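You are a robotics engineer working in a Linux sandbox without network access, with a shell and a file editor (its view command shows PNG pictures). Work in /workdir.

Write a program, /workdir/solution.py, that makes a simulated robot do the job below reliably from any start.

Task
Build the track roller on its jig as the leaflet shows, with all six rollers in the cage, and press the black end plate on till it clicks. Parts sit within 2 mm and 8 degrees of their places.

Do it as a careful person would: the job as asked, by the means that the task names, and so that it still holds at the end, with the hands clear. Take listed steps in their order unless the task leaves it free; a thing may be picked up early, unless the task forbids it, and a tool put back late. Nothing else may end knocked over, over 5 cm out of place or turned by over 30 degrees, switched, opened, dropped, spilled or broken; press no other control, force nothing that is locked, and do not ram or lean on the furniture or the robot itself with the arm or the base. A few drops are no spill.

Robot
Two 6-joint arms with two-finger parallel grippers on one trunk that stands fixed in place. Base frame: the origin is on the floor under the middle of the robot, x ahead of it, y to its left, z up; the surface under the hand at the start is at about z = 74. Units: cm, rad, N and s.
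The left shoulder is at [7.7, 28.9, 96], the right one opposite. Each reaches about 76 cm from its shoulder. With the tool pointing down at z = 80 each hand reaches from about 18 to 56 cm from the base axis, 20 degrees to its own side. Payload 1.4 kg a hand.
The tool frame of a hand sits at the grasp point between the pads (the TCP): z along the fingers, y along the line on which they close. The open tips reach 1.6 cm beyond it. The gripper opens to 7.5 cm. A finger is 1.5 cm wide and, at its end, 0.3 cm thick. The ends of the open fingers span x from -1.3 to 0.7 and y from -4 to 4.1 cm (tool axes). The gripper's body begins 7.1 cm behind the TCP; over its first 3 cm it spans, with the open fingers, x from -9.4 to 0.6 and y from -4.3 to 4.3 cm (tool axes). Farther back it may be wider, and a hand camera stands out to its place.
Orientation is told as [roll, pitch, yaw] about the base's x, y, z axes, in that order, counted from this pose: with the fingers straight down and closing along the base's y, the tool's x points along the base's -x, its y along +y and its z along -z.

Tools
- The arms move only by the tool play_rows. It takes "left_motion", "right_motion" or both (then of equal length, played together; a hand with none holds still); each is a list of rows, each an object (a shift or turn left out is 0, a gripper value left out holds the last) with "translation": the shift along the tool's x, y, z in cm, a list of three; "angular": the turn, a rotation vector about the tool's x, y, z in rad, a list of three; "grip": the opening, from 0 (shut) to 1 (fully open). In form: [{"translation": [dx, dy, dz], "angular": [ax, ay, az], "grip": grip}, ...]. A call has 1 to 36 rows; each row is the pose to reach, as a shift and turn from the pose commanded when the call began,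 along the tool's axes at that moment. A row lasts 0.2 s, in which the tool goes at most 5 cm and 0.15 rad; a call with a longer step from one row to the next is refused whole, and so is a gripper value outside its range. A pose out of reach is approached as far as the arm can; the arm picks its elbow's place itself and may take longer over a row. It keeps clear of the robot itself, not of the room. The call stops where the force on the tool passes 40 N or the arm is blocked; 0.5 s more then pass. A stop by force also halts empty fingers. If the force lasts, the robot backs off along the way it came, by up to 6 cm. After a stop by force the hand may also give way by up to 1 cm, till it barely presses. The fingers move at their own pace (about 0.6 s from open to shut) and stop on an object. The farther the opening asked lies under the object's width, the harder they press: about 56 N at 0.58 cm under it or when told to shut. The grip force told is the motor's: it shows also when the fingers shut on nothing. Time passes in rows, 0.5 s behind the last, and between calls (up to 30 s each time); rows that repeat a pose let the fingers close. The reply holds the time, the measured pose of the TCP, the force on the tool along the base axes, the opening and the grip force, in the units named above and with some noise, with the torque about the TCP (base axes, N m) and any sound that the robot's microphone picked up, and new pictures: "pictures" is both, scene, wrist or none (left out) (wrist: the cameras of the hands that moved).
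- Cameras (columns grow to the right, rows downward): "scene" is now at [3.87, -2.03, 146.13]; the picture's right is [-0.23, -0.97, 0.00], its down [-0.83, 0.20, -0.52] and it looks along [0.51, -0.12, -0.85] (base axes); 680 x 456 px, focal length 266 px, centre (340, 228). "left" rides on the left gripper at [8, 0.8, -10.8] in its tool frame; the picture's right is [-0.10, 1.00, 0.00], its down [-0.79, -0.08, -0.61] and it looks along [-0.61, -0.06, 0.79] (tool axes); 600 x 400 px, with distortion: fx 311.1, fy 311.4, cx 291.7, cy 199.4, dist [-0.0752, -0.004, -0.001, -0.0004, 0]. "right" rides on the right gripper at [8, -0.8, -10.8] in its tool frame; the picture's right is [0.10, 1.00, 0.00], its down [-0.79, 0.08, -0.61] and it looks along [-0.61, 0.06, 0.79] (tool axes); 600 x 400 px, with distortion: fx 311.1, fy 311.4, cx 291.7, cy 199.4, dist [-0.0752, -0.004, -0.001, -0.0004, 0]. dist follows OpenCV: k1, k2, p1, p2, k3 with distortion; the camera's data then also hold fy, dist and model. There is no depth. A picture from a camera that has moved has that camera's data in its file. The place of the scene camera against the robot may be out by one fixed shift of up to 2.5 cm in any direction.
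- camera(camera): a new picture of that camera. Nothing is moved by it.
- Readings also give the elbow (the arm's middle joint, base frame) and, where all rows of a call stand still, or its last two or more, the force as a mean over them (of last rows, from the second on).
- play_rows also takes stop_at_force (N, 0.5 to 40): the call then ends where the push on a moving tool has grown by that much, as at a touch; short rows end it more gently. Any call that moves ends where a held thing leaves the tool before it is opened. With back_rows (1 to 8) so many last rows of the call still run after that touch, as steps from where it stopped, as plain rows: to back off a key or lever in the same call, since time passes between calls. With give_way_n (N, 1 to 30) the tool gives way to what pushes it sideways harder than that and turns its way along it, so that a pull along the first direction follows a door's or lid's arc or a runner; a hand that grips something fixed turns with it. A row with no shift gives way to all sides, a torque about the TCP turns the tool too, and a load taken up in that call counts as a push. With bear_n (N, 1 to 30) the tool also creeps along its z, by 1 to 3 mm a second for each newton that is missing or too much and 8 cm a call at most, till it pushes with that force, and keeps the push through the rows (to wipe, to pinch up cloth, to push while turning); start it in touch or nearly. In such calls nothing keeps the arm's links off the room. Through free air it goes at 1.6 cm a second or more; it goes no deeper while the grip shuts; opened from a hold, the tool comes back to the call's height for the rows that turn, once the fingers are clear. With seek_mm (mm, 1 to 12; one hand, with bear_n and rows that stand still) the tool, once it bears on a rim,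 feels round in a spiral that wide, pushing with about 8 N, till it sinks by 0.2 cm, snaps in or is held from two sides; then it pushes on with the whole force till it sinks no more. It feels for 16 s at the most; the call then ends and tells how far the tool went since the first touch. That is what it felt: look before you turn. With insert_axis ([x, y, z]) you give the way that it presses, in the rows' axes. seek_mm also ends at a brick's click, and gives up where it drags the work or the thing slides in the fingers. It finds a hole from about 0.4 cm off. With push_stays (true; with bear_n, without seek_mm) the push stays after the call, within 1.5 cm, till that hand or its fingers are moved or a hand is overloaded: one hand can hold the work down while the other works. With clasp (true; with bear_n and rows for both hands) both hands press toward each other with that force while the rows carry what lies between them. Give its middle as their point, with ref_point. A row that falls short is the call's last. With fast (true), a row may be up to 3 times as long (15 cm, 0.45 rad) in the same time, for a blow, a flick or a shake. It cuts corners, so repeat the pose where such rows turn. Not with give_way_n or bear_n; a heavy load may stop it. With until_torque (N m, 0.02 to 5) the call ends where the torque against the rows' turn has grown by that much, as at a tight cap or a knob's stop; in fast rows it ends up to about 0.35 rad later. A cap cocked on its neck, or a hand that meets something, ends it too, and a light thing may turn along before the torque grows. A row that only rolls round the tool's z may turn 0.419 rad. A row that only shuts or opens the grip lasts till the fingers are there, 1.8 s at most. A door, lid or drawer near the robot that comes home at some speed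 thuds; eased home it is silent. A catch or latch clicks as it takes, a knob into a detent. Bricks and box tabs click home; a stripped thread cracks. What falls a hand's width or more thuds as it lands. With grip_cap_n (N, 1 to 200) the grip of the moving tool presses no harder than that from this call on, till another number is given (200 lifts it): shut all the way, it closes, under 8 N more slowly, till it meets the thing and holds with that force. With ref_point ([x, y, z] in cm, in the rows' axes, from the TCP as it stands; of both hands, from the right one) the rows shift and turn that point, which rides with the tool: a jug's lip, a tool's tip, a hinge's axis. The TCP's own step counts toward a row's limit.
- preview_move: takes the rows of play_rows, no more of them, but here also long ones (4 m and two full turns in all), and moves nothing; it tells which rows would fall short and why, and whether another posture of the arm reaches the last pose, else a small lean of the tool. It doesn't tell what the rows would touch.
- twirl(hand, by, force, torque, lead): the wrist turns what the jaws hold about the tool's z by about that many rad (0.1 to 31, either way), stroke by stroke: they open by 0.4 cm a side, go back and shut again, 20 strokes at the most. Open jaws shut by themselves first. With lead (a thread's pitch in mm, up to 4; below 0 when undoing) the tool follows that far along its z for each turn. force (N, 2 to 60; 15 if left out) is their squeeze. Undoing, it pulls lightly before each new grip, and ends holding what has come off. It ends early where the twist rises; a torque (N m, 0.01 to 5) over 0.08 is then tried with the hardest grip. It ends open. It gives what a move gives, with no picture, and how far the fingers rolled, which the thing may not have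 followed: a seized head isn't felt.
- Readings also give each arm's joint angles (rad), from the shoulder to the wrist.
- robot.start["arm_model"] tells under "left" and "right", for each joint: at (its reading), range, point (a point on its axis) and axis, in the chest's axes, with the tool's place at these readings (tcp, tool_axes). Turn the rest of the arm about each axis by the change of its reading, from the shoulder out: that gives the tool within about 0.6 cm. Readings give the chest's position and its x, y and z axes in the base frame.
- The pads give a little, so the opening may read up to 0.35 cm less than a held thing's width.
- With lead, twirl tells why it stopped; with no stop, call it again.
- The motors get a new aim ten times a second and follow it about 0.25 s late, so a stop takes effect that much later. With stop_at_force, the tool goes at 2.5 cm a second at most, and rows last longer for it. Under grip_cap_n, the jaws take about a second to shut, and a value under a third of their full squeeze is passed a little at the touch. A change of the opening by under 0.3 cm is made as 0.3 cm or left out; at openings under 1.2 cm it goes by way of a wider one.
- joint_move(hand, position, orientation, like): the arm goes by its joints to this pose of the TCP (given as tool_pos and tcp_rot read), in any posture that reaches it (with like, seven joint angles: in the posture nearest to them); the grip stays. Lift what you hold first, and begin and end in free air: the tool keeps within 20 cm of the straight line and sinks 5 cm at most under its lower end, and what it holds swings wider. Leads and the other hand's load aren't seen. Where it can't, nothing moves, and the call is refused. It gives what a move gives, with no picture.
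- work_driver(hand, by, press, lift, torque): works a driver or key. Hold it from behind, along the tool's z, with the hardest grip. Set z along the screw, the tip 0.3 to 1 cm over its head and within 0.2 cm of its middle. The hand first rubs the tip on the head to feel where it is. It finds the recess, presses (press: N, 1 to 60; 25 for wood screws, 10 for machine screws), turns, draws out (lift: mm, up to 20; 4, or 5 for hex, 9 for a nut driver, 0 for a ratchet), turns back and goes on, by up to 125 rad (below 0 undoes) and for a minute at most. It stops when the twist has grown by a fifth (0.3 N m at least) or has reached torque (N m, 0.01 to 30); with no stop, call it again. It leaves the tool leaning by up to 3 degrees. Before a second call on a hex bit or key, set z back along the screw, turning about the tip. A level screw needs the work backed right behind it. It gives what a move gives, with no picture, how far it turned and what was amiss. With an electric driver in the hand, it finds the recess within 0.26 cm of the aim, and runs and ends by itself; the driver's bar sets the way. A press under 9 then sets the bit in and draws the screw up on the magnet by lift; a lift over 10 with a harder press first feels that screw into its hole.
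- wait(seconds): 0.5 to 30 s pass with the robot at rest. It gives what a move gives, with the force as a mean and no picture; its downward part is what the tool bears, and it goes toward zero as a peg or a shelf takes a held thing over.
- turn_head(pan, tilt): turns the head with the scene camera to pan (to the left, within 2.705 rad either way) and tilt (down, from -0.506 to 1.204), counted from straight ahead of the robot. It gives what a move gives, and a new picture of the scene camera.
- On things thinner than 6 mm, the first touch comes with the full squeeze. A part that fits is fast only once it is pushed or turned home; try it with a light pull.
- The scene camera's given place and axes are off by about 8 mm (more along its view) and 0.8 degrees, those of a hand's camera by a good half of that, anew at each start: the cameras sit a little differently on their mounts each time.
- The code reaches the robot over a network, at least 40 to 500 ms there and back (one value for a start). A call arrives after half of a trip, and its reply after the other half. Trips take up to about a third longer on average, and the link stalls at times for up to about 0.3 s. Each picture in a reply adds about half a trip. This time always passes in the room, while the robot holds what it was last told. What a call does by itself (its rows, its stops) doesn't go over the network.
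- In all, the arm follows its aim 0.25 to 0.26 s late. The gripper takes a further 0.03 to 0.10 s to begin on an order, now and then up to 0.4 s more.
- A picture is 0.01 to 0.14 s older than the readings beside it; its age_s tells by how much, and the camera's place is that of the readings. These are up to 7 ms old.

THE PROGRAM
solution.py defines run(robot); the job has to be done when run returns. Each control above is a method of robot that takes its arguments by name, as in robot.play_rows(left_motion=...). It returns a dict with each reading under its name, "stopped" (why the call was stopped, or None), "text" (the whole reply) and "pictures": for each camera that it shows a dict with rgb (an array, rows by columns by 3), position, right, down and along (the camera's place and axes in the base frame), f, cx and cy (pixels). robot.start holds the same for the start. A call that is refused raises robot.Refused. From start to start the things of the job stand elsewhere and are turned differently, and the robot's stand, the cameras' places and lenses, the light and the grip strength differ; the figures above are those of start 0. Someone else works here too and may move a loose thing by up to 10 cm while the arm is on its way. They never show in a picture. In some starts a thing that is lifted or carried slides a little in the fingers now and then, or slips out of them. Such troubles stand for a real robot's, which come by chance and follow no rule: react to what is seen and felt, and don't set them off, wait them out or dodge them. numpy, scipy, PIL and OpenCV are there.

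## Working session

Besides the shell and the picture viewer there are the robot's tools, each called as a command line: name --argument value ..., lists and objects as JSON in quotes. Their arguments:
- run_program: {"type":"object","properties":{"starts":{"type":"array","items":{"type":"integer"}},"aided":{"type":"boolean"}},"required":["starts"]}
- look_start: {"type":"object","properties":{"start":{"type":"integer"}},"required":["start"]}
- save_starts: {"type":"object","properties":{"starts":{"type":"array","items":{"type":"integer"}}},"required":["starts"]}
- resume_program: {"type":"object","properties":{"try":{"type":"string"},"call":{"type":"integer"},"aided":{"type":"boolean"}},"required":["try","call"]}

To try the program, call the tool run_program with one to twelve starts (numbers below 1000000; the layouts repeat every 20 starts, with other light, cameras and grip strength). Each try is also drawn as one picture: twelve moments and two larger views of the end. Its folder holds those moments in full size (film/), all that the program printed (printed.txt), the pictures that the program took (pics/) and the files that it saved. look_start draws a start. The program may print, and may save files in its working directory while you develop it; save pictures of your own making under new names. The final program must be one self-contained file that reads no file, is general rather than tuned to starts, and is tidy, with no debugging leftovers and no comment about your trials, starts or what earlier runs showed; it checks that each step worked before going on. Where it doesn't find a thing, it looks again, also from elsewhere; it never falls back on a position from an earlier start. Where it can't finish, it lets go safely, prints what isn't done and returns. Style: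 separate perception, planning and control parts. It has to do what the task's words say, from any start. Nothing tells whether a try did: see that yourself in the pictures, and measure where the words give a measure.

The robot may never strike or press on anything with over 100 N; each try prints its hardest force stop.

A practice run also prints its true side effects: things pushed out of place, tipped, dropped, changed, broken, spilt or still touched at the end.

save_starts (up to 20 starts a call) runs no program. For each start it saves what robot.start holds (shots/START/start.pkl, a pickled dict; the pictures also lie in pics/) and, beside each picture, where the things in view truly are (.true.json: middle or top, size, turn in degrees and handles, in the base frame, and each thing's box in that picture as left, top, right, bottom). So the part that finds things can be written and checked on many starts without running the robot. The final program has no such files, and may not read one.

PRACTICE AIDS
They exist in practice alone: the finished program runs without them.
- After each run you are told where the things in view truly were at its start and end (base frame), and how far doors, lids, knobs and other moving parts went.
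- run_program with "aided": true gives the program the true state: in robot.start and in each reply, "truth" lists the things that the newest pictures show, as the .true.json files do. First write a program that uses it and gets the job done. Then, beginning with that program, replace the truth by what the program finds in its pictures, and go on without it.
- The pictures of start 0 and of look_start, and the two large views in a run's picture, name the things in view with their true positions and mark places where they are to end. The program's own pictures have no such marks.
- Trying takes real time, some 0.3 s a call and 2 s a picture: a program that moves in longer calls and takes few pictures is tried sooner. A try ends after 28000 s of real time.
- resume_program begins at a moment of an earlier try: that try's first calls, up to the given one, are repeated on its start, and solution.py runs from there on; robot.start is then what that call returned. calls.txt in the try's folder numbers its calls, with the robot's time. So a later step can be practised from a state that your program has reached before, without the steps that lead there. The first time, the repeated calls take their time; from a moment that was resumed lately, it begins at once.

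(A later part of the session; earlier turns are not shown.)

```bash
cd /workdir && cat src/a_geometry.py src/b_view.py
```

```text
"""Builds the track roller on its jig: race, cage, tyre, six rollers, end plate.

Lengths are in cm and angles in rad. Poses are 4 x 4 matrices. The room's frame is
the base frame, tied to the jig, so that both arms and all cameras agree on it.
"""
from dataclasses import dataclass
from functools import cached_property

import cv2
import numpy as np
from scipy import ndimage
from scipy.optimize import least_squares
from scipy.spatial.transform import Rotation

# ======================================================================================
# Geometry
# ======================================================================================

X, Y, Z = np.eye(3)
TABLE = 74.0
FINGERS_DOWN = np.diag([-1.0, 1.0, -1.0, 1.0])


def shift(offset):
    """The pose(s) that shift by offset."""
    offset = np.asarray(offset, float)
    pose = np.zeros(offset.shape[:-1] + (4, 4)) + np.eye(4)
    pose[..., :3, 3] = offset
    return pose


def turn(axis, angle):
    """The pose(s) that turn about coordinate axis 0, 1 or 2."""
    angle = np.asarray(angle, float)
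    pose = np.zeros(angle.shape + (4, 4)) + np.eye(4)
    i, j = (axis + 1) % 3, (axis + 2) % 3
    pose[..., i, i] = pose[..., j, j] = np.cos(angle)
    pose[..., j, i] = np.sin(angle)
    pose[..., i, j] = -np.sin(angle)
    return pose


def nudge(step):
    """The pose made of a shift, step[:3], and a rotation vector, step[3:]."""
    pose = shift(step[:3])
    pose[:3, :3] = cv2.Rodrigues(np.array(step[3:], float))[0]
    return pose


def step_between(start, end):
    """The step for which start @ nudge(step) is end."""
    change = invert(start) @ end
    return np.r_[change[:3, 3], Rotation.from_matrix(change[:3, :3]).as_rotvec()]


def invert(pose):
    return np.linalg.inv(pose)


def carry(pose, points):
    """Points, given in the frame of pose, in the frame that pose is given in."""
    return np.asarray(points, float) @ pose[:3, :3].T + pose[:3, 3]


def carried(poses, points):
    """For each of many poses, the points that ride with it."""
    return np.einsum("nij,pj->npi", poses[:, :3, :3], points) + place_of(poses)[:, None]


def place_of(pose):
    return pose[..., :3, 3]


def heading_of(pose):
    return float(np.arctan2(pose[1, 0], pose[0, 0]))


def lean_of(pose):
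    """The angle between the z axis of pose and the vertical."""
    return float(np.arccos(np.clip(pose[2, 2], -1, 1)))


def upright(point, yaw=0.0):
    return shift(point) @ turn(2, yaw)


def hand_pose(point, yaw, tilt):
    """The tool at point, fingers down, then tilted away from its camera and turned."""
    return shift(point) @ turn(2, yaw) @ turn(1, -np.asarray(tilt)) @ FINGERS_DOWN


def spoke(angle):
    """Level unit vector(s) at the given angle(s)."""
    angle = np.asarray(angle, float)
    return np.stack([np.cos(angle), np.sin(angle), np.zeros_like(angle)], -1)


def unit(vectors):
    return vectors / (np.linalg.norm(vectors, axis=-1, keepdims=True) + 1e-12)


def wrap(angle, period=2 * np.pi):
    return (angle + period / 2) % period - period / 2


def apart(a, b):
    """The level distance between points."""
    return np.linalg.norm(np.asarray(a)[..., :2] - np.asarray(b)[..., :2], axis=-1)


def beyond_box(points, half):
    """How far points lie outside a level rectangle about the origin; below zero inside."""
    over = np.abs(np.asarray(points)[..., :2]) - half
    return np.linalg.norm(np.maximum(over, 0), axis=-1) + np.minimum(over.max(-1), 0)


class Kinematics:
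    """One arm's chain. Its six angles count from the arm standing straight up."""

    AXES = (2, 1, 1, 1, 0, 2)
    REPORTED = [0, 1, 3, 4, 5, 6]
    LEAST_BEND = 0.47

    def __init__(self, start, side):
        model = start["arm_model"][side]
        chest = np.array(start["chest position"], float)
        points = np.array(model["point"])[self.REPORTED] + chest
        axes = unit(np.array(model["axis"])[self.REPORTED])
        tool = shift(chest + model["tcp"])
        tool[:3, :3] = Rotation.from_matrix(np.array(model["tool_axes"]).T).as_matrix()
        wrist = points[4] + axes[4] * ((points[5] - points[4]) @ axes[4])
        self.base = np.r_[points[0, :2], points[1, 2]]
        self.shoulder = float(apart(points[1], points[0]))
        self.upper = np.linalg.norm(points[2] - points[1])
        self.fore = np.linalg.norm(points[3] - points[2])
        self.link = np.linalg.norm(wrist - points[3])
        self.wrist = carry(invert(tool), wrist)
        angles = self.angles(tool)
        frames = self.frames(angles)
        sense = np.array([np.sign(frames[j][:3, a] @ axes[j]) for j, a in enumerate(self.AXES)])
        room = (np.array(model["range"]) - np.array(model["at"])[:, None])[self.REPORTED]
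        self.limits = np.sort(angles[:, None] + sense[:, None] * room, axis=1)
        self.limits[2, 0] = max(self.limits[2, 0], self.LEAST_BEND)

    def frames(self, angles):
        """The poses of the six joints and of the tool."""
        angles = np.asarray(angles, float)
        offsets = (self.base, self.shoulder * X, self.upper * Z, self.fore * Z,
                   self.link * Z, 0 * Z)
        pose, frames = np.eye(4), []
        for joint, (offset, axis) in enumerate(zip(offsets, self.AXES)):
            pose = pose @ shift(offset) @ turn(axis, angles[..., joint])
            frames.append(pose)
        return frames + [pose @ shift(-self.wrist)]

    def tool(self, angles):
        return self.frames(angles)[-1]

    def angles(self, tool):
        """The joint angles for the tool's pose(s); out of reach, the elbow is straight."""
        wrist = place_of(tool) + tool[..., :3, :3] @ self.wrist - self.base
        swing = np.arctan2(wrist[..., 1], wrist[..., 0])
        local = turn(2, -swing) @ tool
        pitch = np.arctan2(local[..., 0, 2], local[..., 2, 2]) % (2 * np.pi)
        out = np.hypot(wrist[..., 0], wrist[..., 1]) - self.shoulder - self.link * np.sin(pitch)
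        up = wrist[..., 2] - self.link * np.cos(pitch)
        cosine = (out**2 + up**2 - self.upper**2 - self.fore**2) / (2 * self.upper * self.fore)
        bend = np.arccos(np.clip(cosine, -1, 1))
        lift = np.arctan2(out, up) - np.arctan2(self.fore * np.sin(bend),
                                                self.upper + self.fore * np.cos(bend))
        sway = -np.arcsin(np.clip(local[..., 1, 2], -1, 1))
        roll = np.arctan2(local[..., 1, 0], local[..., 1, 1])
        return np.stack([swing, lift, bend, pitch - lift - bend, sway, roll], -1)

    def slack(self, angles):
        """How far the angles keep from the nearest joint limit; below zero beyond it."""
        return np.minimum(angles - self.limits[:, 0], self.limits[:, 1] - angles).min(-1)

    def weight_torques(self, angles):
        """Roughly what gravity asks of each joint, in N m."""
        frames = self.frames(angles)
        at = [place_of(frame) for frame in frames]
        hand = place_of(frames[6] @ shift([-3.5, 0, -9]))
        masses = ((1, 1.4, (at[1] + at[2]) / 2), (2, 0.9, 0.4 * at[2] + 0.6 * at[3]),
                  (3, 0.4, at[4]), (4, 0.4, at[5]), (5, 0.7, hand))
        torques = np.zeros(np.shape(angles))
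        for joint, axis in enumerate(self.AXES):
            for last, mass, centre in masses:
                if last >= joint:
                    moment = np.cross(centre - at[joint], -0.0981 * mass * Z)
                    torques[..., joint] += (moment * frames[joint][..., :3, axis]).sum(-1)
        return torques

# ======================================================================================
# Perception: pictures
# ======================================================================================


def stated_pose(picture):
    """The camera's pose as the robot states it."""
    pose = shift(picture["position"])
    axes = np.c_[picture["right"], picture["down"], picture["along"]]
    pose[:3, :3] = Rotation.from_matrix(axes).as_matrix()
    return pose


def wood_among(red, blue):
    """Which pixels show wood: the warmest colour, but for tape and brass, that is common."""
    warmth = np.log((red + 1) / (blue + 1))
    lit = (red > 45) & (warmth < 1.0)
    if lit.sum() < 50:
        return red >= 0
    warmest = np.percentile(warmth[lit], 95)
    return lit & (np.abs(warmth - warmest + 0.07) < 0.13)


class View:
    """A picture and its camera, with the colours measured against the bench's wood.

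    light: brightness, 1 on wood. cool: blue beyond the wood's share, 0 on wood in any
    shade, above 0 on steel, paper and the jig, below 0 on brass and tape. hue: the like,
    but regardless of brightness. The blockers tell what stands in the camera's way.
    """

    def __init__(self, picture, pose, blockers=()):
        self.pose, self.blockers = pose, list(blockers)
        self.focal = np.array([picture["f"], picture.get("fy", picture["f"])], float)
        self.centre = np.array([picture["cx"], picture["cy"]], float) - 0.5
        self.lens = np.array(picture.get("dist", np.zeros(5)), float)
        rgb = np.asarray(picture["rgb"], np.float32)
        self.size = np.array(rgb.shape[1::-1])
        red, green, blue = rgb[::3, ::3].reshape(-1, 3).T
        wood = wood_among(red, blue)
        share = float(np.median(blue[wood] / (red[wood] + 1)))
        level = float(np.median(red[wood])) + 1
        self.light = rgb.sum(-1) / (float(np.median((red + green + blue)[wood])) + 1)
        self.cool = (rgb[..., 2] - share * rgb[..., 0]) / level
        self.hue = np.log((rgb[..., 2] + 12 * share) / (share * (rgb[..., 0] + 12)))

    @property
    def eye(self):
        return self.pose[:3, 3]

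    @cached_property
    def steel(self):
        return ramp(self.hue, 0.15, 0.35) * ramp(-self.hue, -1.0, -0.85)

    @cached_property
    def mirror(self):
        """Steel, also where it mirrors something black."""
        return np.maximum(self.steel, ramp(-self.light, -0.32, -0.2))

    @cached_property
    def brass(self):
        return ramp(-self.hue, 0.1, 0.3)

    @cached_property
    def foreign(self):
        """Neither wood nor yellow tape."""
        return ramp(self.hue, 0.18, 0.35)

    @cached_property
    def shade(self):
        return -np.log(np.clip(self.light, 0.1, 1.3))

    @cached_property
    def unblocked(self):
        """1 at the pixels that no blocker close to the camera covers."""
        spots = np.stack(np.meshgrid(*(np.arange(2, size, 4) for size in self.size)), -1)
        rays = np.dstack([(spots - self.centre) / self.focal, np.ones(spots.shape[:2])])
        points = carry(self.pose, rays[..., None, :] * np.arange(5, 15, 0.25)[:, None])
        covered = np.zeros(spots.shape[:2], bool)
        for contains in self.blockers:
            covered |= contains(points).any(-1)
        clear = ~ndimage.binary_dilation(covered, iterations=2)
        return cv2.resize(clear.astype(np.float32), tuple(self.size.tolist()))

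    def pixels(self, points):
        local = (np.asarray(points, float) - self.eye) @ self.pose[:3, :3]
        x, y = (local[..., i] / np.maximum(local[..., 2], 1e-3) for i in (0, 1))
        k1, k2, p1, p2, k3 = self.lens
        r2 = np.minimum(x * x + y * y, 2.5)
        gain = 1 + r2 * (k1 + r2 * (k2 + r2 * k3))
        bent = (x * gain + 2 * p1 * x * y + p2 * (r2 + 2 * x * x),
                y * gain + 2 * p2 * x * y + p1 * (r2 + 2 * y * y))
        return np.stack(bent, -1) * self.focal + self.centre

    def shows(self, pixels, border=3):
        return np.all((pixels >= border) & (pixels <= self.size - 1 - border), axis=-1)

    @staticmethod
    def sample(channel, pixels, smooth=cv2.INTER_LINEAR):
        spots = np.clip(pixels, -1e3, 1e4).astype(np.float32).reshape(-1, 2)
        count = len(spots)
        spots = np.resize(spots, (count // 1024 + 1, 1024, 2))
        values = cv2.remap(channel, spots, None, smooth, borderMode=cv2.BORDER_REPLICATE)
        return values.ravel()[:count].reshape(pixels.shape[:-1])


class Grid:
    """A square of cells on the bench."""

    def __init__(self, middle, reach, cell):
        self.cell = cell
        steps = np.arange(-round(reach / cell), round(reach / cell) + 1) * cell
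        self.corner = np.asarray(middle, float)[:2] + steps[0]
        self.xy = np.stack(np.meshgrid(steps, steps, indexing="ij"), -1) + np.asarray(middle)[:2]

    def points(self, z):
        return np.dstack([self.xy, np.full(self.xy.shape[:2], z)])

    def lookup(self, values, points):
        index = np.rint((np.asarray(points)[..., :2] - self.corner) / self.cell).astype(int)
        index = np.clip(index, 0, len(values) - 1)
        return values[index[..., 0], index[..., 1]]

    def mean_over(self, values, shape, reach):
        """For each cell, the mean of values over shape(x, y), laid around that cell."""
        offsets = Grid((0, 0), reach, self.cell).xy
        kernel = shape(offsets[..., 0], offsets[..., 1]).astype(np.float32)
        return cv2.filter2D(values.astype(np.float32), -1, kernel / kernel.sum())


def ramp(values, low, high):
    """0 up to low, 1 from high on."""
    return np.clip((values - low) / (high - low), 0, 1)


# ======================================================================================
# Perception: fitting outlines
# ======================================================================================

# An outline has a row for each point of an edge, in the thing's own frame: the point,
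# the way along the edge, a way across it, the channel that shows it, and whether that
# channel rises (1) or falls (-1) across it, or may do either (0).
LIGHT, COOL, HUE = range(3)
FAINTEST = np.array([0.03, 0.015, 0.04])


def edge_rows(points, along, across, channel, sense):
    columns = np.broadcast_arrays(points, along, across)
    return np.c_[np.hstack(columns), np.tile([channel, sense], (len(columns[0]), 1))]


def line_edge(start, end, across, channel, sense, count):
    points = np.linspace(start, end, 2 * count + 1)[1::2]
    return edge_rows(points, unit(np.subtract(end, start)), np.array(across, float), channel, sense)


def ring_edge(eye, radius, z, side, channel, sense, count=48, middle=(0, 0, 0)):
    """A level circle: its "near" or "far" side as seen from eye, or "all" of it."""
    out = spoke((np.arange(count) + 0.5) * 2 * np.pi / count)
    points = middle + radius * out + z * Z
    near = ((eye - points) * out).sum(1) > 0
    rows = edge_rows(points, np.cross(Z, out), out, channel, sense)
    return rows[{"near": near, "far": ~near, "all": near | True}[side]]


def wall_edges(eye, radius, low, high, channel, sense, count=6):
    """The two sides of an upright cylinder as seen from eye."""
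    half = np.arccos(min(radius / max(np.hypot(*eye[:2]), 1e-6), 1))
    outs = spoke(np.arctan2(eye[1], eye[0]) + np.array([-half, half]))
    return np.vstack([line_edge(radius * out + low * Z, radius * out + high * Z, out,
                                channel, sense, count) for out in outs])


def tubes(pose, shape):
    """Tells of points whether they lie in tubes (inner and outer radius, foot, top)."""
    to_local = invert(pose)

    def contains(points):
        local = carry(to_local, points)
        radius, z = np.hypot(local[..., 0], local[..., 1]), local[..., 2]
        return np.any([(radius >= inner) & (radius < outer) & (z > foot) & (z < top)
                       for inner, outer, foot, top in shape], axis=0)
    return contains


def in_sight(view, points, blockers):
    """Which points the camera sees past the blockers (tests like that of tubes)."""
    clear = view.shows(view.pixels(points))
    steps = np.r_[np.arange(0.2, 3, 0.1), np.arange(3, 22, 0.3)]
    to_eye = view.eye - points
    lengths = np.minimum(steps, np.linalg.norm(to_eye, axis=-1)[..., None] - 3)
    rays = points[..., None, :] + unit(to_eye)[..., None, :] * lengths[..., None]
    for contains in blockers:
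        clear &= ~contains(rays).any(-1)
    return clear


@dataclass
class Fit:
    pose: np.ndarray
    support: float = 0.0
    seen: float = 0.0
    doubt: np.ndarray = None


class OutlineFitter:
    """Finds the pose at which a thing's outline lies on the edges of a view."""

    def __init__(self, view, outline, body=(), blockers=()):
        self.view, self.outline, self.body = view, outline, body
        self.blockers = view.blockers + list(blockers)
        self.channels = (view.light, view.cool, view.hue)

    def lay_out(self, pose):
        """The rows in sight, their pixels, the way across them there, and their share."""
        rows = self.outline(carry(invert(pose), self.view.eye))
        blockers = self.blockers + ([tubes(pose, self.body)] if self.body else [])
        clear = in_sight(self.view, carry(pose, rows[:, :3]), blockers)
        rows = rows[clear]
        pixels, along, across = (self.view.pixels(carry(pose, rows[:, :3] + 0.01 * way))
                                 for way in (0, rows[:, 3:6], rows[:, 6:9]))
        normals = unit(along - pixels)[:, ::-1] * [1, -1]
        normals *= np.sign(((across - pixels) * normals).sum(1))[:, None]
        return rows, pixels, normals, clear.mean()

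    def values(self, rows, pixels, smooth=cv2.INTER_LINEAR):
        """Each row's channel at its pixels, in units of the faintest edge."""
        values = np.zeros(pixels.shape[:-1], np.float32)
        for index, channel in enumerate(self.channels):
            mine = rows[:, 9] == index
            if mine.any():
                values[mine] = View.sample(channel, pixels[mine], smooth) / FAINTEST[index]
        return values

    def search(self, pose, reach, heights):
        """The best shift of pose: within reach along its x and y, by heights along its z."""
        rows, pixels, normals, _ = self.lay_out(pose)
        if len(rows) < 6:
            return pose
        cell = max(1.5 * np.linalg.norm(place_of(pose) - self.view.eye) / self.view.focal[0],
                   reach / 22)
        offsets = Grid((0, 0), reach, cell).points(0).reshape(-1, 3)
        offsets = offsets[np.linalg.norm(offsets, axis=1) <= reach]
        offsets = np.vstack([offsets + height * Z for height in heights])
        spots = self.view.pixels(carry(pose, rows[:, None, :3] + offsets))
        across = 2.0 * normals[:, None]
        rise = self.values(rows, spots + across) - self.values(rows, spots - across)
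        rise = np.where(rows[:, 10:] == 0, np.abs(rise) - 1.5, rise * rows[:, 10:])
        return pose @ shift(offsets[np.argmax(np.tanh(rise / 6).sum(0))])

    def find_edges(self, rows, pixels, normals, window):
        """How far across each row the edge lies, in pixels, and how clear it is (0 to 1)."""
        steps = np.arange(-2 * window - 5, 2 * window + 5.1) / 2
        spots = pixels[:, None] + normals[:, None] * steps[:, None]
        slope = 2 * ndimage.gaussian_filter1d(self.values(rows, spots, cv2.INTER_CUBIC), 1.4, order=1)
        slope = np.where(rows[:, 10:] == 0, np.abs(slope), slope * rows[:, 10:])
        before, here, after = slope[:, 3:-5], slope[:, 4:-4], slope[:, 5:-3]
        peaks = np.where((here >= before) & (here > after), np.maximum(here, 0), 0)
        best = np.argmax(peaks * np.exp(-0.5 * (steps[4:-4] / window) ** 2), axis=1)
        before, here, after, peak = (a[np.arange(len(rows)), best] for a in (before, here, after, peaks))
        offset = steps[4:-4][best] + 0.25 * (before - after) / np.minimum(before - 2 * here + after, -1e-6)
        return np.where(peak > 0, offset, 0), ramp(peak, 0.4, 1.4)

    def refine(self, pose, guess, spread, windows):
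        """Pulls pose onto the edges; spread says how far each freedom may leave guess."""
        firmness = np.diag(1 / np.square(spread))
        for window in windows:
            rows, pixels, normals, seen = self.lay_out(pose)
            if len(rows) < 6:
                return Fit(guess)
            offsets, clarity = self.find_edges(rows, pixels, normals, window)
            points = rows[:, :3]
            pull = np.stack([((self.view.pixels(carry(pose, points + 1e-3 * way)) - pixels)
                              * normals).sum(1) / 1e-3 for way in (X, Y, Z)], 1)
            pull = np.c_[pull, np.cross(points, pull)]
            step = np.zeros(6)
            for scale in (1.0, 0.5, 0.3, 0.25):
                weights = clarity / (1 + ((offsets - pull @ step) / (scale * window)) ** 2) ** 2
                weights = weights / (0.35 * window) ** 2
                doubt = np.linalg.inv(pull.T @ (pull * weights[:, None]) + firmness)
                step = doubt @ (pull.T @ (weights * offsets) - firmness @ step_between(guess, pose))
            pose = pose @ nudge(step)
        support = np.mean(clarity * (np.abs(offsets - pull @ step) < 0.9))
        return Fit(pose, float(support), float(seen), doubt)

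    def fit(self, guess, spread, reach=0.0, heights=(0.0,), windows=(4, 3, 2, 2)):
        start = self.search(guess, reach, heights) if reach else guess
        return self.refine(start, guess, spread, windows)
```

```bash
cd /workdir && cat src/c_jig.py src/d_parts.py
```

```text
# ======================================================================================
# Perception: the jig
# ======================================================================================

PLATE_TOP = TABLE + 0.8
PLATE_HALF = (4.55, 5.15)
WASHER = np.array([3.5, 4.1, 0.0])


def spot_jig(view, middle, reach):
    """The jig's rough pose (at the table's level), or None: a blue plate with a dark
    boss, on bare wood."""
    grid = Grid(middle, reach, 0.3)
    pixels = view.pixels(grid.points(PLATE_TOP))
    hue, light = view.sample(view.hue, pixels), view.sample(view.light, pixels)
    seen = view.shows(pixels)
    blue = ramp(hue, 0.7, 0.95) * seen
    wood = ramp(-np.abs(hue), -0.45, -0.25) * ramp(light, 0.2, 0.4) * seen
    boss = grid.mean_over(ramp(hue, 0.9, 1.3) + wood, lambda x, y: np.hypot(x, y) < 1.7, 2)
    best = (0.2, None)
    for yaw in np.radians(np.arange(-90, 90, 5)):
        def beyond(x, y):
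            along, across = x * np.cos(yaw) + y * np.sin(yaw), y * np.cos(yaw) - x * np.sin(yaw)
            return np.maximum(np.abs(along) - PLATE_HALF[0], np.abs(across) - PLATE_HALF[1])
        inside = grid.mean_over(
            blue, lambda x, y: ramp(-beyond(x, y), -0.3, 0.3) * (np.hypot(x, y) > 3.3), 9)
        around = grid.mean_over(
            wood - blue, lambda x, y: ramp(-np.abs(beyond(x, y) - 0.8), -1.0, -0.4), 9)
        score = inside * np.maximum(around, 0) * (1 - boss)
        cell = np.unravel_index(np.argmax(score), score.shape)
        if score[cell] > best[0]:
            best = (score[cell], upright(np.r_[grid.xy[cell], TABLE], yaw))
    return best[1]


JIG_BODY = ((0, 2.1, 0.8, 1.9), (0, 0.45, 1.9, 3.8))


def jig_outline(eye):
    edges = [ring_edge(eye, 2.176, 0.8, "near", COOL, 1, 60),
             ring_edge(eye, 2.176, 1.92, "far", COOL, 1, 60)]
    for out, along, (depth, half) in ((X, Y, PLATE_HALF), (Y, X, PLATE_HALF[::-1])):
        for way in (out, -out):
            middle = way * (depth + 0.063 * (eye @ way > depth)) + 0.8 * Z
            ends = 0.94 * half * along
            edges.append(line_edge(middle - ends, middle + ends, way, COOL, -1, 26))
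    for washer in WASHER * [(1, 1, 0), (1, -1, 0), (-1, 1, 0), (-1, -1, 0)]:
        edges += [ring_edge(eye, 0.85, 0.8, "near", HUE, 1, 16, washer),
                  ring_edge(eye, 0.85, 0.97, "far", HUE, 1, 16, washer)]
    return np.vstack(edges)


def find_jig(view):
    """The jig's pose in a view of the whole bench, or None."""
    rough = spot_jig(view, (42, 0), 32)
    if rough is None:
        return None
    fitter = OutlineFitter(view, jig_outline, JIG_BODY)
    fit = max((fitter.fit(rough @ turn(2, angle), [1, 1, 1.2, 0.01, 0.01, 0.1], windows=(2, 2, 1.5, 1.5))
               for angle in (0, np.pi / 2)), key=lambda fit: fit.support)
    return fit.pose if fit.support > 0.55 else None


def sight_jig_roughly(view, jig, anywhere):
    """How the jig shows to a camera whose pose is only roughly known; None if it doesn't."""
    guess = spot_jig(view, place_of(jig), 14) if anywhere else jig
    if guess is None:
        return None
    guess = upright(place_of(guess), heading_of(jig) + wrap(heading_of(guess) - heading_of(jig), np.pi / 2))
    fit = OutlineFitter(view, jig_outline, JIG_BODY).fit(
        guess, [2, 2, 1.5, 0.06, 0.06, 0.08], 2.0, (-1, 0, 1), (8, 6, 4, 3, 2, 2))
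    return fit if fit.support > 0.6 else None

# ======================================================================================
# Perception: the robot itself
# ======================================================================================

TIP = 1.6
TIP_FRONT, TIP_BACK = 0.6, -0.5
FULL_OPENING = 7.5
PLATFORM, PLATFORM_TOP = 16.0, 85.5


def finger_back(z):
    """The x of a finger's slanted edge."""
    return np.interp(z, [-4.7, -3.8, -2.7, TIP], [-9.4, -6.45, -4.95, TIP_BACK])


def finger_thickness(z):
    return np.interp(z, [-6.0, -2.0, TIP], [2.6, 1.0, 0.3])


def hand_blocker(tool, width, margin=0.15):
    """Tells of points whether they lie in the hand."""
    to_local = invert(tool)

    def contains(points):
        x, y, z = np.moveaxis(carry(to_local, points), -1, 0)
        depth = np.abs(y) - width / 2
        finger = ((z < TIP + margin) & (x > finger_back(z) - 1.5 * margin) & (depth > -margin)
                  & (depth < finger_thickness(z) + margin))
        return (x < TIP_FRONT + margin) & (finger | (z < -5.2) & (np.abs(y) < 7))
    return contains


def off_platform(points):
    """How far points of the base frame keep from the slab that carries the arms."""
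    return beyond_box(points[..., ::2] - (0, PLATFORM_TOP - 2.75), (PLATFORM, 2.75))


def fingers_outline(eye):
    edges = []
    for out in (Y, -Y):
        front, back = (x * X + out * FULL_OPENING / 2 + TIP * Z for x in (TIP_FRONT, TIP_BACK))
        corner = front + 0.3 * out
        edges += [line_edge(front, back, -out, LIGHT, 1, 8),
                  line_edge(back, back + [-2.3, 0, -2.23] + 0.075 * out, -out, LIGHT, 1, 8),
                  line_edge(front + 0.07 * out, corner - 0.07 * out, X, LIGHT, 1, 5),
                  line_edge(corner, corner + 0.27 * out - 1.5 * Z, out, LIGHT, 1, 10)]
    return np.vstack(edges)


def find_fingers(pictures, mount):
    """The camera's true pose on the tool, from pictures of the open fingers, or None."""
    blend = dict(pictures[0], rgb=np.mean([picture["rgb"] for picture in pictures], axis=0))
    fit = OutlineFitter(View(blend, mount), fingers_outline).fit(
        np.eye(4), [0.5, 0.5, 0.5, 0.005, 0.005, 0.005], 1.6, np.arange(-1.2, 1.3, 0.3),
        (4, 3, 2, 2, 2))
    return invert(fit.pose) @ mount if fit.support > 0.7 else None


class ArmModel:
    """Where a tool truly is at given motor angles, as learned from sights of the jig.

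    The errors are, in order: joint offsets (6), joint sag under gravity (6), a shift of
    the arm's base (3), and a turn of the camera on its mount about the fingertips (3).
    """

    USUAL = np.r_[np.zeros(9), 0.009, 0.006, np.zeros(7)]
    SPREAD = np.r_[0.02, 0.015, 0.02, 0.045, 0.035, 0.045, 1e-4, 0.001, 0.002, 0.005, 0.007, 1e-4,
                   1.8, 1.5, 0.5, 0.005, 0.005, 0.005]
    PLAY = np.diag(np.square([0.07, 0.07, 0.04, 0.004, 0.004, 0.004]))

    def __init__(self, kin, mount):
        self.kin, self.bare_mount = kin, mount
        self.errors = self.USUAL.copy()
        self.sights = []

    def mount(self, errors=None):
        swivel = (self.errors if errors is None else errors)[15:]
        return shift(TIP * Z) @ nudge(np.r_[0, 0, 0, swivel]) @ shift(-TIP * Z) @ self.bare_mount

    def bend(self, angles, errors, torques=None):
        torques = self.kin.weight_torques(angles) if torques is None else torques
        return errors[:6] + errors[6:12] * torques

    def tool(self, angles):
        return shift(self.errors[12:15]) @ self.kin.tool(angles + self.bend(angles, self.errors))

    def camera(self, angles):
        return self.tool(angles) @ self.mount()

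    def angles(self, tool):
        """The motor angles that truly put the tool at the given pose(s)."""
        true = self.kin.angles(shift(-self.errors[12:15]) @ tool)
        return true - self.bend(true - self.errors[:6], self.errors)

    def in_platform(self, points):
        return off_platform(points - self.errors[12:15]) < 0.2

    def on_base(self, tools, points):
        """Where points that ride with the tool poses are in the base frame: truly, and as
        the motors reckon."""
        return np.stack([carried(tools, points) - self.errors[12:15],
                         carried(self.kin.tool(self.angles(tools)), points)])

    def learn(self, angles, jig, fit):
        """Takes in that the camera, posed by this model, saw the jig as fit says."""
        weight = np.linalg.cholesky(np.linalg.inv(fit.doubt + self.PLAY)).T
        self.sights.append((angles, invert(self.camera(angles)) @ fit.pose, weight))
        angles, seen, weights = (np.array(column) for column in zip(*self.sights))
        torques = self.kin.weight_torques(angles)

        def misfit(scaled):
            errors = self.USUAL + scaled * self.SPREAD
            tools = self.kin.tool(angles + self.bend(angles, errors, torques))
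            off = invert(jig) @ shift(errors[12:15]) @ tools @ self.mount(errors) @ seen
            steps = np.c_[place_of(off), Rotation.from_matrix(off[:, :3, :3]).as_rotvec()]
            return np.r_[np.einsum("nij,nj->ni", weights, steps).ravel(), scaled]
        best = least_squares(misfit, (self.errors - self.USUAL) / self.SPREAD, loss="soft_l1",
                             f_scale=2.5)
        self.errors = self.USUAL + best.x * self.SPREAD

# ======================================================================================
# Perception: the parts
# ======================================================================================

# A part's frame lies in the middle of its underside, with z along its axis. The cage's
# x points at a pocket.


def either_way(make_edge):
    """An edge whose background is unknown: it may show in brightness or in hue."""
    return np.vstack([make_edge(LIGHT, 0), make_edge(COOL, 0)])


def race_outline(eye):
    return np.vstack([either_way(lambda *look: ring_edge(eye, 2.585, 0.48, "all", *look, 60)),
                      ring_edge(eye, 2.59, 0.02, "near", LIGHT, 0, 40),
                      ring_edge(eye, 0.49, 3.65, "all", LIGHT, 1, 40)])


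def cage_outline(eye):
    edges = [ring_edge(eye, 1.1, 0.3, "near", COOL, -1, 36), ring_edge(eye, 1.1, 0, "far", COOL, -1, 36),
             ring_edge(eye, 2.24, 0, "near", COOL, 1), ring_edge(eye, 2.24, 0.28, "far", COOL, 1)]
    return np.vstack(edges + [prongs_outline(eye)])


def prongs_outline(eye):
    edges = []
    for prong in turn(2, (np.arange(6) + 0.5) * np.pi / 3):
        waist = carry(prong, [(2.15, 0.38, 1.45), (2.15, -0.38, 1.45), (1.25, 0, 1.45)])
        top = carry(prong, [(2.1, 0.25, 1.8), (2.1, -0.25, 1.8), (1.42, 0, 1.8)])
        for k in range(3):
            out = np.cross(Z, top[k] - top[k - 1])
            edges += [line_edge(top[k - 1], top[k], out, LIGHT, 0, 2),
                      line_edge(waist[k] - 1.1 * Z, waist[k], np.cross(Z, eye - waist[k]), LIGHT, 0, 3)]
            if k != 1:
                edges.append(line_edge(waist[k - 1], waist[k], out, LIGHT, 0, 2))
    return np.vstack(edges)


def tyre_outline(eye):
    return np.vstack([either_way(lambda *look: ring_edge(eye, 2.89, 2.32, "all", *look, 60)),
                      either_way(lambda *look: ring_edge(eye, 2.34, 2.29, "all", *look, 48))])


def end_plate_outline(eye):
    return np.vstack([ring_edge(eye, 1.5, 0.8, "all", LIGHT, 1), ring_edge(eye, 1.7, 0.8, "all", LIGHT, -1),
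                      ring_edge(eye, 2.58, 0.78, "far", LIGHT, 0), ring_edge(eye, 2.58, 0.02, "near", LIGHT, 0)])


def roller_outline(eye):
    return either_way(lambda *look: ring_edge(eye, 0.57, 1.95, "all", *look, 24))


@dataclass(frozen=True)
class Kind:
    """A kind of part: its shape, how it is held, and how high it sits on the jig.

    grip_height: of the fingertips over its underside. facets: in how many equal steps
    round it the fingers may take hold (0 for anywhere). entry: the height at which its
    underside may first meet the work on the jig. fall: from how high it is let go there.
    """

    name: str
    outline: object
    body: tuple
    grip_width: float
    grip_height: float
    opening: float
    facets: int = 0
    entry: float = 0.0
    seat: float = 0.0
    fall: float = -0.1

    @property
    def radius(self):
        return max(tube[1] for tube in self.body)

    @property
    def height(self):
        return max(tube[3] for tube in self.body)

    @property
    def core(self):
        """The body, a little shrunk, so that it doesn't hide its own edges."""
        return tuple((inner + 0.1 * (inner > 0), outer - 0.1, foot + 0.08, top - 0.08)
                     for inner, outer, foot, top in self.body)


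RACE = Kind("inner race", race_outline, ((0, 2.6, 0, 0.5), (0, 1.0, 0, 2.9), (0, 0.8, 0, 3.7)),
            2.0, 1.3, 4.4, entry=3.9, seat=2.0)
CAGE = Kind("cage", cage_outline, ((1.1, 2.25, 0, 0.3), (2.25, 2.25, 0, 1.8)),
            4.3, 0.65, 6.0, facets=6, entry=5.7, seat=2.5)
TYRE = Kind("tyre", tyre_outline, ((2.33, 2.95, 0, 2.35),), 5.9, 0.9, 7.5, entry=4.5, seat=2.5)
ROLLER = Kind("roller", roller_outline, ((0, 0.6, 0, 2.0),), 1.2, 1.2, 2.7, entry=4.9, seat=2.8, fall=1.05)
FALLEN_ROLLER = Kind("fallen roller", None, ((0, 1.1, 0, 1.2),), 1.2, 0.2, 2.7, facets=2)
END_PLATE = Kind("end plate", end_plate_outline, ((0.85, 2.6, 0, 0.8),),
                 5.2, 0.15, 6.9, entry=5.7, seat=4.9)
PARTS = (RACE, CAGE, TYRE, ROLLER, END_PLATE)
PITCH_RADIUS = 1.66


@dataclass(eq=False)
class Thing:
    """A part on the bench or on the jig. A fallen roller's x lies along its axis.

    score: how much it looks like such a part. sure: it has been seen from close by.
    """

    kind: Kind
    pose: np.ndarray
    score: float = 1.0
    sure: bool = False

    @property
    def foot(self):
        return place_of(self.pose)

    @property
    def part(self):
        """The kind of part it is, however it lies."""
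        return ROLLER if self.kind is FALLEN_ROLLER else self.kind

    @property
    def claim(self):
        """Its claim to its spot. Bits of the larger parts may look like rollers."""
        return 2.0 if self.sure else min(self.score, 0.62 if self.part is ROLLER else 1.0)
```

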